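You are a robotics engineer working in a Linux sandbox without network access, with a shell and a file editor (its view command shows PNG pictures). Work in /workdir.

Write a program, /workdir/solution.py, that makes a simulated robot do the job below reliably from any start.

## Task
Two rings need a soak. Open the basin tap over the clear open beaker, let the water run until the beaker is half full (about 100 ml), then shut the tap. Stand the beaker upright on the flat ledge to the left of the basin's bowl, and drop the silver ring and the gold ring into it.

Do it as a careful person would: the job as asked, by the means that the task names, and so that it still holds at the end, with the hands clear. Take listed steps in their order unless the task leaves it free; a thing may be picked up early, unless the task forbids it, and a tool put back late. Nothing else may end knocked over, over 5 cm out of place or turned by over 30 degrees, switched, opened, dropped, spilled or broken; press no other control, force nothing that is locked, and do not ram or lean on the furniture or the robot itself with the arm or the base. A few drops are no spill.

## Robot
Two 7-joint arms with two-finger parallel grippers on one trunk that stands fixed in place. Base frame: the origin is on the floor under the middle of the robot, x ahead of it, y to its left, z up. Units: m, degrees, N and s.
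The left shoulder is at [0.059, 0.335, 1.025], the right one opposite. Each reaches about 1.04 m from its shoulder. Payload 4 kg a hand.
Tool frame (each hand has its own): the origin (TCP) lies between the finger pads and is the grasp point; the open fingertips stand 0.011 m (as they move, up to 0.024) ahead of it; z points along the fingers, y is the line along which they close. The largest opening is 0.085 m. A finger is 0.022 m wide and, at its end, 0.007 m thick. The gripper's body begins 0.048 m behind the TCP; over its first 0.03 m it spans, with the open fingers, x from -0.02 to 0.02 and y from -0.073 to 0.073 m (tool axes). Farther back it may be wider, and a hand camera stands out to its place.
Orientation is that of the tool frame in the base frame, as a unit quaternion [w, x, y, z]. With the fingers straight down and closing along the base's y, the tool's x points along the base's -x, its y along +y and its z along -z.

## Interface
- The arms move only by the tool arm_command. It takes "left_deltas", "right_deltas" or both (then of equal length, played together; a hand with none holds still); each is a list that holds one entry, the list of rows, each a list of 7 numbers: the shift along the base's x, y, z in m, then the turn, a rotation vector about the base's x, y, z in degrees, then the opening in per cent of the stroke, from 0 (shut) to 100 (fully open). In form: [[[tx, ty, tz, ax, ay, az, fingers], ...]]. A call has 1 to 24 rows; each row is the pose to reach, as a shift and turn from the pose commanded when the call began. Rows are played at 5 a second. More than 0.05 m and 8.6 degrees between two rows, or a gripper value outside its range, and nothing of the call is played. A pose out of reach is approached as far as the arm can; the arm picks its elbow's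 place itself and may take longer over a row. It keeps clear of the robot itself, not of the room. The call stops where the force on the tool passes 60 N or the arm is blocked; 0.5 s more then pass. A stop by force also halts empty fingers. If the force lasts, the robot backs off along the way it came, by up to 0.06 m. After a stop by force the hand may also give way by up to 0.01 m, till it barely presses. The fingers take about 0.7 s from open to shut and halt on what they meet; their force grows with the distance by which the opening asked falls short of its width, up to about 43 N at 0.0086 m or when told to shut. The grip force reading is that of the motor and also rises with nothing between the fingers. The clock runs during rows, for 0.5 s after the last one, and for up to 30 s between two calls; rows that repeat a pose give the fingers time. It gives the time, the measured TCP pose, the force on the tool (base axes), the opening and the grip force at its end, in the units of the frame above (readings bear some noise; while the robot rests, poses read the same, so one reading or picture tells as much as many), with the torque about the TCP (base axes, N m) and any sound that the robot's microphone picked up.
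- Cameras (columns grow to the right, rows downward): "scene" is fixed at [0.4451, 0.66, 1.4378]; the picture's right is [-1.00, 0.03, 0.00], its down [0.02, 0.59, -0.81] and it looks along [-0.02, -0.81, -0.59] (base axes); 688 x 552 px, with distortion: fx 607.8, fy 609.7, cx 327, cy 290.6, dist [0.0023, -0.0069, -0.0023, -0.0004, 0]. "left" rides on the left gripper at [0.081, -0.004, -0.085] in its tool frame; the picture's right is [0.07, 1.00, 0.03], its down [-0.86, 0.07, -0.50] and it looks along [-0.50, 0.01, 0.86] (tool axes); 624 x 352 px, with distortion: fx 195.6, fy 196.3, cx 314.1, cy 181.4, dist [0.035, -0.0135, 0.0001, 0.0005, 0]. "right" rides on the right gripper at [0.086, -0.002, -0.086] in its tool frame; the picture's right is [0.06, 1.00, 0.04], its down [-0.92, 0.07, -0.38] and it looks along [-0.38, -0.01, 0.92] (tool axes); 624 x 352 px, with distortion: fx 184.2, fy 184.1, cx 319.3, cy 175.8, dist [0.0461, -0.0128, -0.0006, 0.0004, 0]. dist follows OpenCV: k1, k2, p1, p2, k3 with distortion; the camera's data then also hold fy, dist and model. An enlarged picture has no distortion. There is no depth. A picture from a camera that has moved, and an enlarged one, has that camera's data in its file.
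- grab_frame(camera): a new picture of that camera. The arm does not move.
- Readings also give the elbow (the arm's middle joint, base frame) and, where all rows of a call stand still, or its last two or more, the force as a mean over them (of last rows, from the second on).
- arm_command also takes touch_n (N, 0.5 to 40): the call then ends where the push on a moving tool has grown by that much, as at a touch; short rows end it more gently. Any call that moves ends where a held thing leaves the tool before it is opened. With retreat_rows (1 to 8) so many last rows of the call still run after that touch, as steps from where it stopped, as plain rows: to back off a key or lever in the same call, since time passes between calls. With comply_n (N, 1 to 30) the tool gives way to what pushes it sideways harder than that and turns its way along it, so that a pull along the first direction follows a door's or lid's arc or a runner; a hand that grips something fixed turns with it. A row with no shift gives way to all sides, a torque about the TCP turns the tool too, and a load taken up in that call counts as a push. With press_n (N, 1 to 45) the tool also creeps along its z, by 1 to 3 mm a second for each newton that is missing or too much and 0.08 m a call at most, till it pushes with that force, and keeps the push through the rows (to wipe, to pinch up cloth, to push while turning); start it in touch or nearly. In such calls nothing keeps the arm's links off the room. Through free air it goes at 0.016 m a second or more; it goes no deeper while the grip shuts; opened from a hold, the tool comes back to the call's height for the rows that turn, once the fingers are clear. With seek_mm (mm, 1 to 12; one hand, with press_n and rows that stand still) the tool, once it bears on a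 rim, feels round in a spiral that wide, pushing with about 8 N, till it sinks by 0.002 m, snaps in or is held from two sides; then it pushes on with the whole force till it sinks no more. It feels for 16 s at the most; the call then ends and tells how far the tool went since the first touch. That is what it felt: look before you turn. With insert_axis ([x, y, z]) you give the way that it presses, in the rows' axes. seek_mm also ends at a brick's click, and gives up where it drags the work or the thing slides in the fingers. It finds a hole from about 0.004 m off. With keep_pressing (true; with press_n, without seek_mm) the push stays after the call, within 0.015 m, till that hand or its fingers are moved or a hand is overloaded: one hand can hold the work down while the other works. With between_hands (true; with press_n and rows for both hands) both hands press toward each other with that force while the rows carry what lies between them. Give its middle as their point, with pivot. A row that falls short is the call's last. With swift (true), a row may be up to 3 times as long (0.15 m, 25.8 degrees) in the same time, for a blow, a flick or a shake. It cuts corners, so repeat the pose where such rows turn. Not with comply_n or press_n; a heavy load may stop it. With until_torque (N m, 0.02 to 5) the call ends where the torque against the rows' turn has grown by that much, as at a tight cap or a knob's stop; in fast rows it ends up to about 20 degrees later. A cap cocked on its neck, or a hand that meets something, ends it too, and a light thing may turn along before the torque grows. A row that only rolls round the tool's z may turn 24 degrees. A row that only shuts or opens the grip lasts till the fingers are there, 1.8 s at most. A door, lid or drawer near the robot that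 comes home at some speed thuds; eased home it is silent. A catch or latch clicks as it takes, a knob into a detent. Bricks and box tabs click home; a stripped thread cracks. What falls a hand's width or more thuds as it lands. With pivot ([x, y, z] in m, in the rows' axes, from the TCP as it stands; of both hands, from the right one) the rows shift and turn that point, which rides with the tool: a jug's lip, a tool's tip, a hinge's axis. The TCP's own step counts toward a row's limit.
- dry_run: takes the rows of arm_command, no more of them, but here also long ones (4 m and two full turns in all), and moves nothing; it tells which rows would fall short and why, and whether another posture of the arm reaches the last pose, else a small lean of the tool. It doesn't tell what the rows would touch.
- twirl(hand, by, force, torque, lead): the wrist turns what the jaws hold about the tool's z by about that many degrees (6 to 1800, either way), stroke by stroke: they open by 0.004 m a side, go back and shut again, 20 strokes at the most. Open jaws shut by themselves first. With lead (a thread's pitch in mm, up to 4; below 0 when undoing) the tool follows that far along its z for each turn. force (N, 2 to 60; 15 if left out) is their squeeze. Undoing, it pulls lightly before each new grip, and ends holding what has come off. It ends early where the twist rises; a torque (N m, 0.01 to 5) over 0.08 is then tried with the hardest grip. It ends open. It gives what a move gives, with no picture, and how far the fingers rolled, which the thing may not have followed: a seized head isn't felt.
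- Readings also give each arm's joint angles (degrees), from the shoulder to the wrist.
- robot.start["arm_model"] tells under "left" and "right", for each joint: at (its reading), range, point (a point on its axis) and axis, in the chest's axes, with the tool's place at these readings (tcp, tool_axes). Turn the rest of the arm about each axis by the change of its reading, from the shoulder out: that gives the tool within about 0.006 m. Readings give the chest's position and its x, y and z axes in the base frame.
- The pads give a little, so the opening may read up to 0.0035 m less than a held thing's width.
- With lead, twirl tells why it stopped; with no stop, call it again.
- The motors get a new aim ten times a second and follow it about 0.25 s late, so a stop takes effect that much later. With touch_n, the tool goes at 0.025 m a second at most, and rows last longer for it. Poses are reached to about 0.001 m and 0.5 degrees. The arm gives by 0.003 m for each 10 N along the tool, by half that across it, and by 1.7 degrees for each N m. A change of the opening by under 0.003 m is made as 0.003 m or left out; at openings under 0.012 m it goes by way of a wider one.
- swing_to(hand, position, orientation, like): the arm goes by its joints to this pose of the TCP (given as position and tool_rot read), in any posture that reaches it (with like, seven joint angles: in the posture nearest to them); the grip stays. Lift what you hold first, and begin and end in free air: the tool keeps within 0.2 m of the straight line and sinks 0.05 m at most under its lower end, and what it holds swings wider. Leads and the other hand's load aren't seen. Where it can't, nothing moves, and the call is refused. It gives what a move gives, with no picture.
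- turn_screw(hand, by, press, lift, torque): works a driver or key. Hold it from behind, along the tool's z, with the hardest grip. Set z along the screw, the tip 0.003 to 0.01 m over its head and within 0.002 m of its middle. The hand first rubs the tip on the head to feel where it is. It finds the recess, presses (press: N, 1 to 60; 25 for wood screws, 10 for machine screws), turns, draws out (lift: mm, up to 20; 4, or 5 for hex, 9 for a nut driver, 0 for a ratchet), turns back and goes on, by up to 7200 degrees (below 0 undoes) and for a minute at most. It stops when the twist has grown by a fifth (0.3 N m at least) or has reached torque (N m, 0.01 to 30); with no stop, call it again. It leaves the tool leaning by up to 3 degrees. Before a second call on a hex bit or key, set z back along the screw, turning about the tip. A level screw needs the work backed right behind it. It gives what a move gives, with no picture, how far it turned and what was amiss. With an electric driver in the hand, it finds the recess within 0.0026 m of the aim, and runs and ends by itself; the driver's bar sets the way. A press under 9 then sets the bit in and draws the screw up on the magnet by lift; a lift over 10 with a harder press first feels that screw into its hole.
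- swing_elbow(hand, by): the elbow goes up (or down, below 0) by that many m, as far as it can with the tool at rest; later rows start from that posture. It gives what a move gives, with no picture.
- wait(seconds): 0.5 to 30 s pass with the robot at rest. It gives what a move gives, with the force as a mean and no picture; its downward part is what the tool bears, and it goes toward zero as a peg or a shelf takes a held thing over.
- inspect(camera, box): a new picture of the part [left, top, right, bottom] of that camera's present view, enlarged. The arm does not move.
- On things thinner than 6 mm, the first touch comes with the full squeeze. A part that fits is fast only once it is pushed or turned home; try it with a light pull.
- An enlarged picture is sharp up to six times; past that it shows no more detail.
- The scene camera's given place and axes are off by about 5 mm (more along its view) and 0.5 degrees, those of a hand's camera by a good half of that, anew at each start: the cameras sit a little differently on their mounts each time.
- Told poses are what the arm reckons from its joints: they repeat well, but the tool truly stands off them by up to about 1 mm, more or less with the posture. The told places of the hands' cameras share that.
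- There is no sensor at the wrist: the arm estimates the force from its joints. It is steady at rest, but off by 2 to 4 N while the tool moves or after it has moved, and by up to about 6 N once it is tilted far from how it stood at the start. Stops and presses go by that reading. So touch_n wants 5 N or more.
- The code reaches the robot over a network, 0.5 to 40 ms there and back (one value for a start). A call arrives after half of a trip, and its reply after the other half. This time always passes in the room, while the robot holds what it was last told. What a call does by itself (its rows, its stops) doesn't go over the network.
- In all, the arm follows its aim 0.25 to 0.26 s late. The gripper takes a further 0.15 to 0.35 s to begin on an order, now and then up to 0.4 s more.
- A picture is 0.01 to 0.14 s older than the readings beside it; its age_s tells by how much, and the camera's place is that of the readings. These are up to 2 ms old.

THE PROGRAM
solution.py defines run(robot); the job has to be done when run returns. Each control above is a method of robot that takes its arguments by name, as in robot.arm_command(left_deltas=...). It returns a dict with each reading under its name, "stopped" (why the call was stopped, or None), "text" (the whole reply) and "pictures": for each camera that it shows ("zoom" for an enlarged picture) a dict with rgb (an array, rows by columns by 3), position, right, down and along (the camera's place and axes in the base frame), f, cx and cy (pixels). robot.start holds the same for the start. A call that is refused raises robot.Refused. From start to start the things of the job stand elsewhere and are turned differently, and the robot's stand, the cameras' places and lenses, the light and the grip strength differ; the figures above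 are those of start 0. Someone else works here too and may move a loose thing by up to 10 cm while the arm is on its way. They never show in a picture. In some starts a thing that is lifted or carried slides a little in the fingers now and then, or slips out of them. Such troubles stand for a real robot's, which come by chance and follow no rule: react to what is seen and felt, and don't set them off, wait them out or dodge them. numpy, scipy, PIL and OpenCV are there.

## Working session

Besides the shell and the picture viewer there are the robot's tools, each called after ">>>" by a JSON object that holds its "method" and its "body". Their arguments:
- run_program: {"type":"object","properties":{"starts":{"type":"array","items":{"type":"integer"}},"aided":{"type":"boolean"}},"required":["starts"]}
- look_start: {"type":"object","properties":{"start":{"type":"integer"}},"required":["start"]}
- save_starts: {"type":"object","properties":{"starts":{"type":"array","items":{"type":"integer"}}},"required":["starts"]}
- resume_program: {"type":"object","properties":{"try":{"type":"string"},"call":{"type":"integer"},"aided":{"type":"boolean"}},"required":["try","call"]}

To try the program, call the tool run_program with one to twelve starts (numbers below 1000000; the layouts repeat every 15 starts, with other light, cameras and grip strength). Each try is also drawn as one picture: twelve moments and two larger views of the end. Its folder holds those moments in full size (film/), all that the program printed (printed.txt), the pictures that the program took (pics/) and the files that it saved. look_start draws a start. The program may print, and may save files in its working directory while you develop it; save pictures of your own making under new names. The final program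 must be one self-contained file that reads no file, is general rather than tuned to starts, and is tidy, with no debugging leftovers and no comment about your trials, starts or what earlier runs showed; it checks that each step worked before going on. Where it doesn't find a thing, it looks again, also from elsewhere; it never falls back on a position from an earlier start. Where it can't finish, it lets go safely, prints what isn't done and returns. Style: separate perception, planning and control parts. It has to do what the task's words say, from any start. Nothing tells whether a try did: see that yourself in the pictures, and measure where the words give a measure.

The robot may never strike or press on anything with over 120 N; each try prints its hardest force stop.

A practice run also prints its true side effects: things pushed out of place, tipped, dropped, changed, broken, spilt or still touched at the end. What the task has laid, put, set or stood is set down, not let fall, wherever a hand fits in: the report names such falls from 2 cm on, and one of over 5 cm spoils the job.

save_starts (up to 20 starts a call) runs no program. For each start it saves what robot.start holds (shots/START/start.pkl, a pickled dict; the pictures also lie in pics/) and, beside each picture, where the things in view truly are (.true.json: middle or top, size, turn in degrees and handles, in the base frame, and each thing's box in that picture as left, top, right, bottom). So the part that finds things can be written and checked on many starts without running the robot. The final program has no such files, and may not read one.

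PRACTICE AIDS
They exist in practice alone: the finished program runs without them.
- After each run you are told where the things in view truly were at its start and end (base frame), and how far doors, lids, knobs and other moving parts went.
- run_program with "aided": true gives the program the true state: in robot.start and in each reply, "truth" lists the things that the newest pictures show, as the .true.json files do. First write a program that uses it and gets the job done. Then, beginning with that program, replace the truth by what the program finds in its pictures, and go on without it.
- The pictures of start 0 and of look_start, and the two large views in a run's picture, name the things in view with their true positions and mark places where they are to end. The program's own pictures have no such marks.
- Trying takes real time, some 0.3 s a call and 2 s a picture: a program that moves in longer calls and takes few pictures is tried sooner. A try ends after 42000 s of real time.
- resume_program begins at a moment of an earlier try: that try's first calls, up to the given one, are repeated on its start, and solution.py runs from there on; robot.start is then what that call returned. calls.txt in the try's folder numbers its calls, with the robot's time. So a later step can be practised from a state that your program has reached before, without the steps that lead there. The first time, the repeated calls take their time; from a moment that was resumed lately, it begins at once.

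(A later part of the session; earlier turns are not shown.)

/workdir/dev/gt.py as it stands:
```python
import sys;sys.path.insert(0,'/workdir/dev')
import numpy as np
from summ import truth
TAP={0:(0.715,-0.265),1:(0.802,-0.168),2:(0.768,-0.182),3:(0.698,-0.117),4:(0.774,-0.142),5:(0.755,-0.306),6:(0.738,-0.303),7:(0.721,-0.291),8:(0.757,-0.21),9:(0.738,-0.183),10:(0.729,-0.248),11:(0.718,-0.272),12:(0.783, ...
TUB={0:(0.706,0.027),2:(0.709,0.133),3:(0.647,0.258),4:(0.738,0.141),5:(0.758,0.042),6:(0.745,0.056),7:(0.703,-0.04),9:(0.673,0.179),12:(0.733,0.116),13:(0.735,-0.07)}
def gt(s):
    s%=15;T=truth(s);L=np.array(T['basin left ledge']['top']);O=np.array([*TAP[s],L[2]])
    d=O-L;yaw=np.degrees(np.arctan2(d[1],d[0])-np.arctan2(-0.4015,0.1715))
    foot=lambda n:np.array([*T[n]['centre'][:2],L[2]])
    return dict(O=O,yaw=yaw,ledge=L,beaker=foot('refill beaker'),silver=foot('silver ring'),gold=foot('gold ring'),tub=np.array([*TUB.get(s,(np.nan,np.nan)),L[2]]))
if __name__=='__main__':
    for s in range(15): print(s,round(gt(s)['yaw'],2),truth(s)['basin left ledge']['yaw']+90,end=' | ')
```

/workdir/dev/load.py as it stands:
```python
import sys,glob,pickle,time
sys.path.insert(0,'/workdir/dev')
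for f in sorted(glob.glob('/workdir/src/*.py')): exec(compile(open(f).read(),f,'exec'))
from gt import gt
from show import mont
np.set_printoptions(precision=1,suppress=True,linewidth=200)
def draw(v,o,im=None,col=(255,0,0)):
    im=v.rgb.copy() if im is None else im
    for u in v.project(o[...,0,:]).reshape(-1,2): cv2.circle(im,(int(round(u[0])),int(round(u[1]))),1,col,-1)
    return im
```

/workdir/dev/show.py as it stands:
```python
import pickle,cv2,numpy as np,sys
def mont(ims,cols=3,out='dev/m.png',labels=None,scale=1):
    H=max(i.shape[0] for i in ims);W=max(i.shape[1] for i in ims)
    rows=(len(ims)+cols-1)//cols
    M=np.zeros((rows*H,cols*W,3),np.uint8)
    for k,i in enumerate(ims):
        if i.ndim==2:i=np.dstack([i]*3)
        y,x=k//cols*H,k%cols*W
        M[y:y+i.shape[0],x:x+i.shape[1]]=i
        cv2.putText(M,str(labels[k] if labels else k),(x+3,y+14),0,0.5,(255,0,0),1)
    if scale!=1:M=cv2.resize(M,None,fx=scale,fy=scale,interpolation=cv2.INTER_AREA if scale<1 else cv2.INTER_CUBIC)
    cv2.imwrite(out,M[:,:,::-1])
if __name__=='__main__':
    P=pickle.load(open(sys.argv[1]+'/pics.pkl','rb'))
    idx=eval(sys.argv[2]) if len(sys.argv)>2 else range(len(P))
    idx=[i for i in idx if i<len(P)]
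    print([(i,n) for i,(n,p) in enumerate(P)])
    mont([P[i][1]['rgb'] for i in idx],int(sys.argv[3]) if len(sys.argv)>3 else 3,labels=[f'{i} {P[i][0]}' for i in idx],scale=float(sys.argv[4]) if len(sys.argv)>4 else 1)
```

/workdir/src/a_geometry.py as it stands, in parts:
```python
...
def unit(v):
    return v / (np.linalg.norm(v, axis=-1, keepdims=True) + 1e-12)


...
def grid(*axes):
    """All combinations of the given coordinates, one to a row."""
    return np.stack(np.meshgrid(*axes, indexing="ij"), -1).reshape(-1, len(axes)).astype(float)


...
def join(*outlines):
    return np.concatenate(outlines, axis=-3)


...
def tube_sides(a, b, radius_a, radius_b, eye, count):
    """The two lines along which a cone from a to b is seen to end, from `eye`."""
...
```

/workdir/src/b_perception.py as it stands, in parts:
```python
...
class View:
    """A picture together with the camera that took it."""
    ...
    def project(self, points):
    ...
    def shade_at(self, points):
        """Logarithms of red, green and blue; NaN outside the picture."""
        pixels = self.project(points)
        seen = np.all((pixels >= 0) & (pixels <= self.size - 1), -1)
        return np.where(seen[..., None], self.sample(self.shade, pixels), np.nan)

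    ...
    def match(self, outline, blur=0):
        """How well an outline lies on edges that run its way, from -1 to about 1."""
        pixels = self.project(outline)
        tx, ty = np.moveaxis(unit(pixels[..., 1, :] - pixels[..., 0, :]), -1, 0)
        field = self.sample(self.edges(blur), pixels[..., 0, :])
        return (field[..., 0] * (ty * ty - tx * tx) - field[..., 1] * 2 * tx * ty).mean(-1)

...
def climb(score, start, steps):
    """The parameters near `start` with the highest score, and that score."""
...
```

View /workdir/dev/m.png

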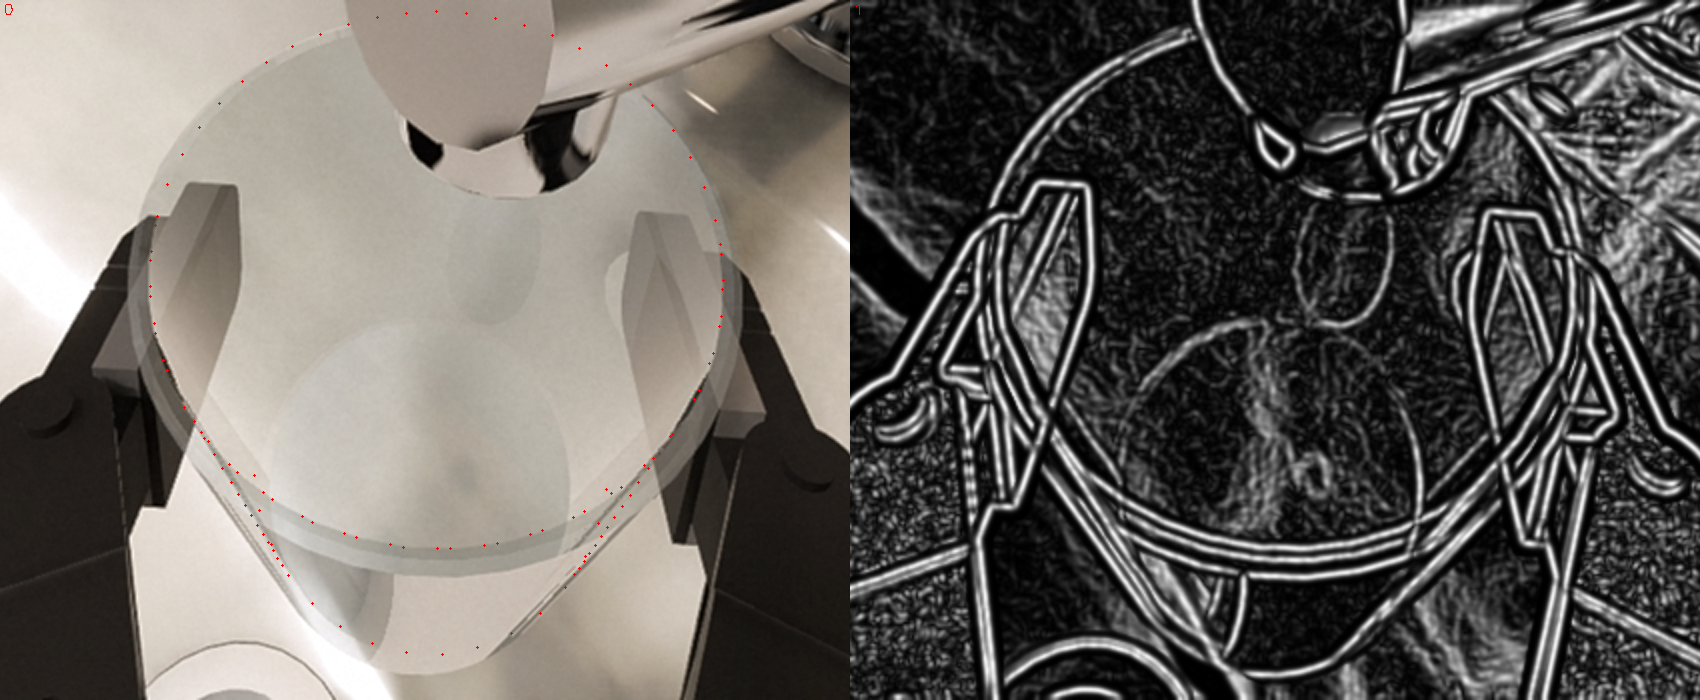

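```bash
cd /workdir && cat > dev/t3.py <<'E'
exec(open('/workdir/dev/load.py').read())
from scipy.optimize import least_squares
P=pickle.load(open('runs/005_start0/pics.pkl','rb'))
v=View(P[1][1])
foot0=vec(0.6025,-0.258,0.777)
pts=dict(outer=[(340,27),(250,70),(180,135),(145,200),(128,290),(150,400),(230,505),(330,560),(440,577),(560,555),(660,482),(725,380),(742,290),(720,190),(670,110)],
 inner=[(150,290),(165,365),(215,450),(310,522),(440,548),(560,525),(660,448),(708,365),(722,290)],
 foot=[(310,622),(350,655),(410,675),(450,672),(490,656)],
 floor=[(270,450),(295,385),(350,335),(420,320),(500,340),(550,400),(570,470)])
def onplane(u,z):
    u=(np.array(u,float)+[200,0]-0.5)/2
    d=np.c_[(u-v.centre)/v.focal,np.ones(len(u))]@v.axes
    return v.eye+d*((z-v.eye[2])/d[:,2])[:,None]
for dz in(-0.003,0,0.003,0.006):
  for k,h in(('outer',.08),('inner',.08),('foot',0),('floor',0.003),('floor',0.006)):
    Q=onplane(pts[k],0.777+h+dz)[:,:2]
    r=least_squares(lambda p:np.linalg.norm(Q-p[:2],axis=1)-p[2],[*foot0[:2],.03])
    print(dz,k,h,(r.x-[*foot0[:2],0])*1000,np.abs(r.fun).max()*1000)
E
python dev/t3.py; python -c "
import pickle;print(pickle.load(open('/workdir/dev/cal.pkl','rb')))" | head -20
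```

```text
-0.003 outer 0.08 [ 1.2  1.  34.4] 0.9104150393139041
-0.003 inner 0.08 [ 0.8  0.8 31.9] 0.2479194221776393
-0.003 foot 0 [-0.3 -1.2 26.7] 0.06882663671300276
-0.003 floor 0.003 [ 0.9  0.7 26.8] 0.5690325775347428
-0.003 floor 0.006 [ 0.2  0.  26.3] 0.5584933608789484
0 outer 0.08 [-0.1 -0.3 33.2] 0.8782811424262738
0 inner 0.08 [-0.6 -0.6 30.8] 0.23916933695184578
0 foot 0 [-1.  -1.8 26.3] 0.06757527521951065
0 floor 0.003 [ 0.2  0.  26.3] 0.5584933608789484
0 floor 0.006 [-0.5 -0.6 25.8] 0.5479570874795426
0.003 outer 0.08 [-1.5 -1.7 32. ] 0.8461493234235216
0.003 inner 0.08 [-1.9 -1.9 29.7] 0.23041901034943219
0.003 foot 0 [-1.7 -2.5 25.8] 0.06632392761971723
0.003 floor 0.003 [-0.5 -0.6 25.8] 0.5479570874795426
0.003 floor 0.006 [-1.2 -1.3 25.3] 0.5374198725379906
0.006 outer 0.08 [-2.8 -3.  30.8] 0.8140167771240637
0.006 inner 0.08 [-3.2 -3.2 28.5] 0.2216691395297149
0.006 foot 0 [-2.3 -3.1 25.3] 0.06507232464496304
0.006 floor 0.003 [-1.2 -1.3 25.3] 0.5374198725379906
0.006 floor 0.006 [-1.9 -2.  24.8] 0.5268826334770653
{(1, 'left'): array([-2.73448423e-04,  3.94577534e-05,  5.44381581e-03]), (1, 'right'): array([-0.00274711, -0.00231026,  0.00256026]), (2, 'left'): array([0.00102348, 0.00058955, 0.00526   ]), (2, 'right'): array([ 7.27874791e-05, -4.78157354e-03, -5.52963994e-04]), (3, 'left'): array([ 0.00075294,  0.00274128, -0.00320459]), (3, 'right'): array([ 0.00130484, -0.0022651 , -0.0022299 ]), (4, 'left'): array([0.0010618 , 0.00194206, 0.0024399 ]), (4, 'right'): array([-0.00058591, -0.00029616,  0.00052559]), (5, 'left'): array([ 0.00087331, -0.00013403,  0.00377359]), (5, 'right'): array([-0.00146412, -0.0034811 ,  0.00232821]), (6, 'left'): array([ 0.0040461 ,  0.00126006, -0.00485379]), (6, 'right'): array([ 1.20940209e-03, -1.96287654e-03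, -7.43322322e-05]), (7, 'left'): array([ 0.00037197, -0.00383138,  0.00068875]), (7, 'right'): array([ 1.64761762e-03, -6.86185289e-05, -1.56177654e-03]), (9, 'left'): array([-0.00069172, -0.00243299, -0.00012473]), (9, 'right'): array([-0.00114269, -0.00194326, -0.00257073]), (11, 'left'): array([-0.00216952,  0.00011246,  0.00546726]), (11, 'right'): array([ 0.0034281 , -0.00091821, -0.00361606]), (12, 'left'): array([0.00020979, 0.00349787, 0.00606839]), (12, 'right'): array([ 0.00064734, -0.00368342, -0.00143065]), (13, 'left'): array([ 0.00098221, -0.00286933,  0.00599564]), (13, 'right'): array([ 0.00115644, -0.00141951, -0.00543566]), (19, 'left'): array([ 0.00213934, -0.00095611,  0.00079347]), (19, 'right'): array([ 0.00621715, -0.00276995, -0.00501054])}
```

```bash
cd /workdir && cat > dev/t3.py <<'E'
exec(open('/workdir/dev/load.py').read())
P=pickle.load(open('runs/005_start0/pics.pkl','rb'))
v=View(P[1][1])
foot0=vec(0.6025,-0.258,0.777)
def outl(p,eye):
    foot=foot0+p[:3];axis=unit(vec(p[3],p[4],1));top=foot+0.08*axis
    R,r,w=0.0325,0.026,0.0024
    return join(arc(top,R,axis,X,48),arc(top,R-w,axis,eye-top,24,90),arc(foot,r,axis,eye-foot,16,60),arc(foot+0.003*axis,r,axis,foot-eye,16,90),tube_sides(foot,top,r,R-0.001,eye,14))
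for i in (1,19):
  v=View(P[i][1]);p=vec(0,0,0,0,0)
  for blur in (5,2.5,1,0):
    p,s=climb(lambda p:v.match(outl(p,v.eye),blur),p,[.001,.001,.001,.01,.01])
    print(p*1000,s)
im=cv2.resize(v.rgb,None,fx=2,fy=2,interpolation=cv2.INTER_CUBIC)
for u in v.project(outl(p,v.eye)[:,0]): cv2.circle(im,(int(u[0]*2+1),int(u[1]*2+1)),1,(255,0,0),-1)
foot=foot0+p[:3];axis=unit(vec(p[3],p[4],1))
for i,w in ((7,9),(9,26),(10,37),(11,60),(12,81),(13,102),(19,0)):
    v=View(P[i][1]);G=grid(np.arange(0,.075,.0005),np.arange(.021,.031,.0002))
    sc=[v.match(arc(foot+h*axis,r,Z,foot-v.eye,40,110),1) for h,r in G]
    h,r=G[np.argmax(sc)];print(i,w,h*1000,r*1000,max(sc))
for u in v.project(arc(foot+h*axis,r,Z,foot-v.eye,40,180)[:,0]): cv2.circle(im,(int(u[0]*2+1),int(u[1]*2+1)),1,(255,255,0),-1)
t=lambda v:v.shade[...,1:].mean(-1)-v.shade[...,0]
e=np.clip((t(v)-t(View(P[1][1])))*1200+60,0,255).astype(np.uint8)
mont([im[:,200:1050],cv2.resize(e,None,fx=2,fy=2)[:,200:1050]],2,scale=.75)
E
python dev/t3.py
```

```text
[ -0.2  -1.3   0.5 -13.4   0.5] 0.8815052476085347
[-1.4 -1.7  1.2  0.6  5.5] 0.6177691112854236
[-1.4 -1.8  1.4  1.5  7.3] 0.45423282567654005
[-1.6 -1.8  1.4  3.7  7.8] 0.3944755941095132
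[ -0.2  -1.2   0.3 -17.4  -1.7] 0.8874752736831685
[ -0.2  -1.5   0.9 -22.2   0. ] 0.5970545257314708
[  0.1  -1.4   1.3 -27.8  -2.8] 0.4326110074237939
[  0.1  -1.4   1.4 -27.8  -2.9] 0.38135300127933863
7 9 6.0 25.799999999999972 0.6747312296856001
9 26 7.5 26.39999999999997 0.6634787950649634
10 37 24.0 26.19999999999997 0.6789027936944867
11 60 33.5 26.799999999999965 0.6943231630634673
12 81 42.5 27.199999999999964 0.7460512992977194
13 102 51.00000000000001 27.599999999999962 0.6745437204887139
19 0 50.5 27.79999999999996 0.7538601028395695
```

View /workdir/dev/m.png

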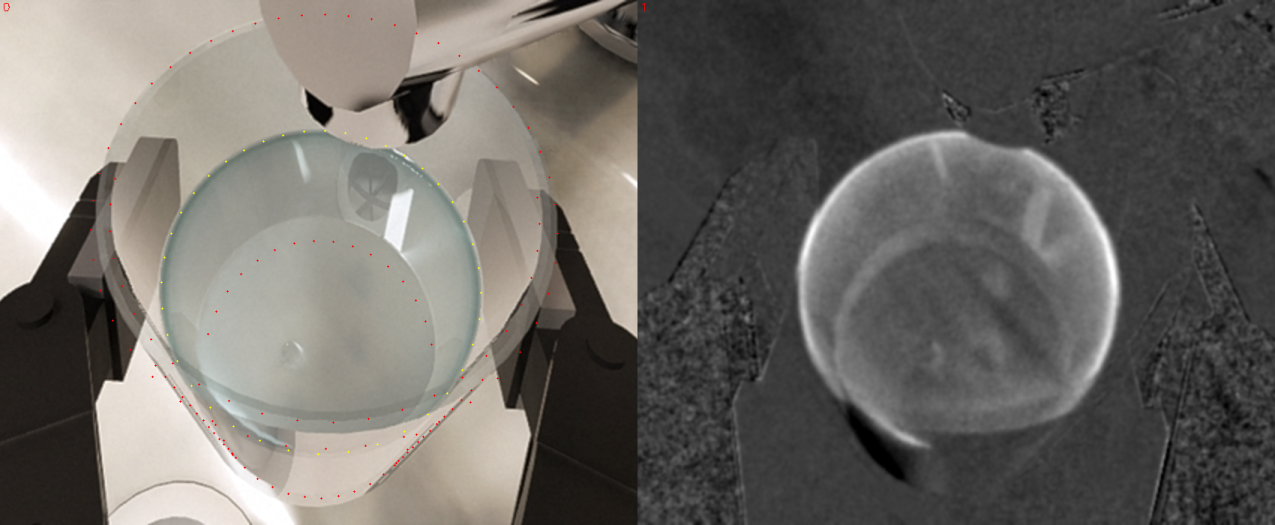

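```bash
cd /workdir && cat > dev/t3.py <<'E'
exec(open('/workdir/dev/load.py').read())
P=pickle.load(open('runs/005_start0/pics.pkl','rb'))
foot=vec(0.6025,-0.258,0.777)+vec(-1.4,-1.5,1.4)/1000;axis=Z
def tint(v,h,r):
    s=v.shade_at(arc(foot+h*axis,r,Z,foot-v.eye,40,115)[:,0]);return s[:,1:].mean(-1)-s[:,0]
for i,w in ((1,0),(5,2),(7,9),(9,26),(10,37),(11,60),(12,81),(13,102),(19,0)):
    v=View(P[i][1]);G=grid(np.arange(0,.075,.0005),np.arange(.022,.031,.0002))
    sc=[np.clip(tint(v,h,r-.0008)-tint(v,h,r+.0008),-.15,.15).mean() for h,r in G]
    h,r=G[np.argmax(sc)];print(i,w,round(h*1000,1),round(r*1000,1),max(sc))
E
python dev/t3.py
```

```text
1 0 46.5 28.4 0.014999306
5 2 46.0 28.6 0.014938283
7 9 14.5 25.2 0.07601599
9 26 20.5 25.6 0.08875604
10 37 25.0 26.0 0.08981451
11 60 33.5 26.6 0.0916813
12 81 42.0 27.2 0.09343703
13 102 49.5 28.2 0.10010195
19 0 50.0 28.0 0.11222079
```

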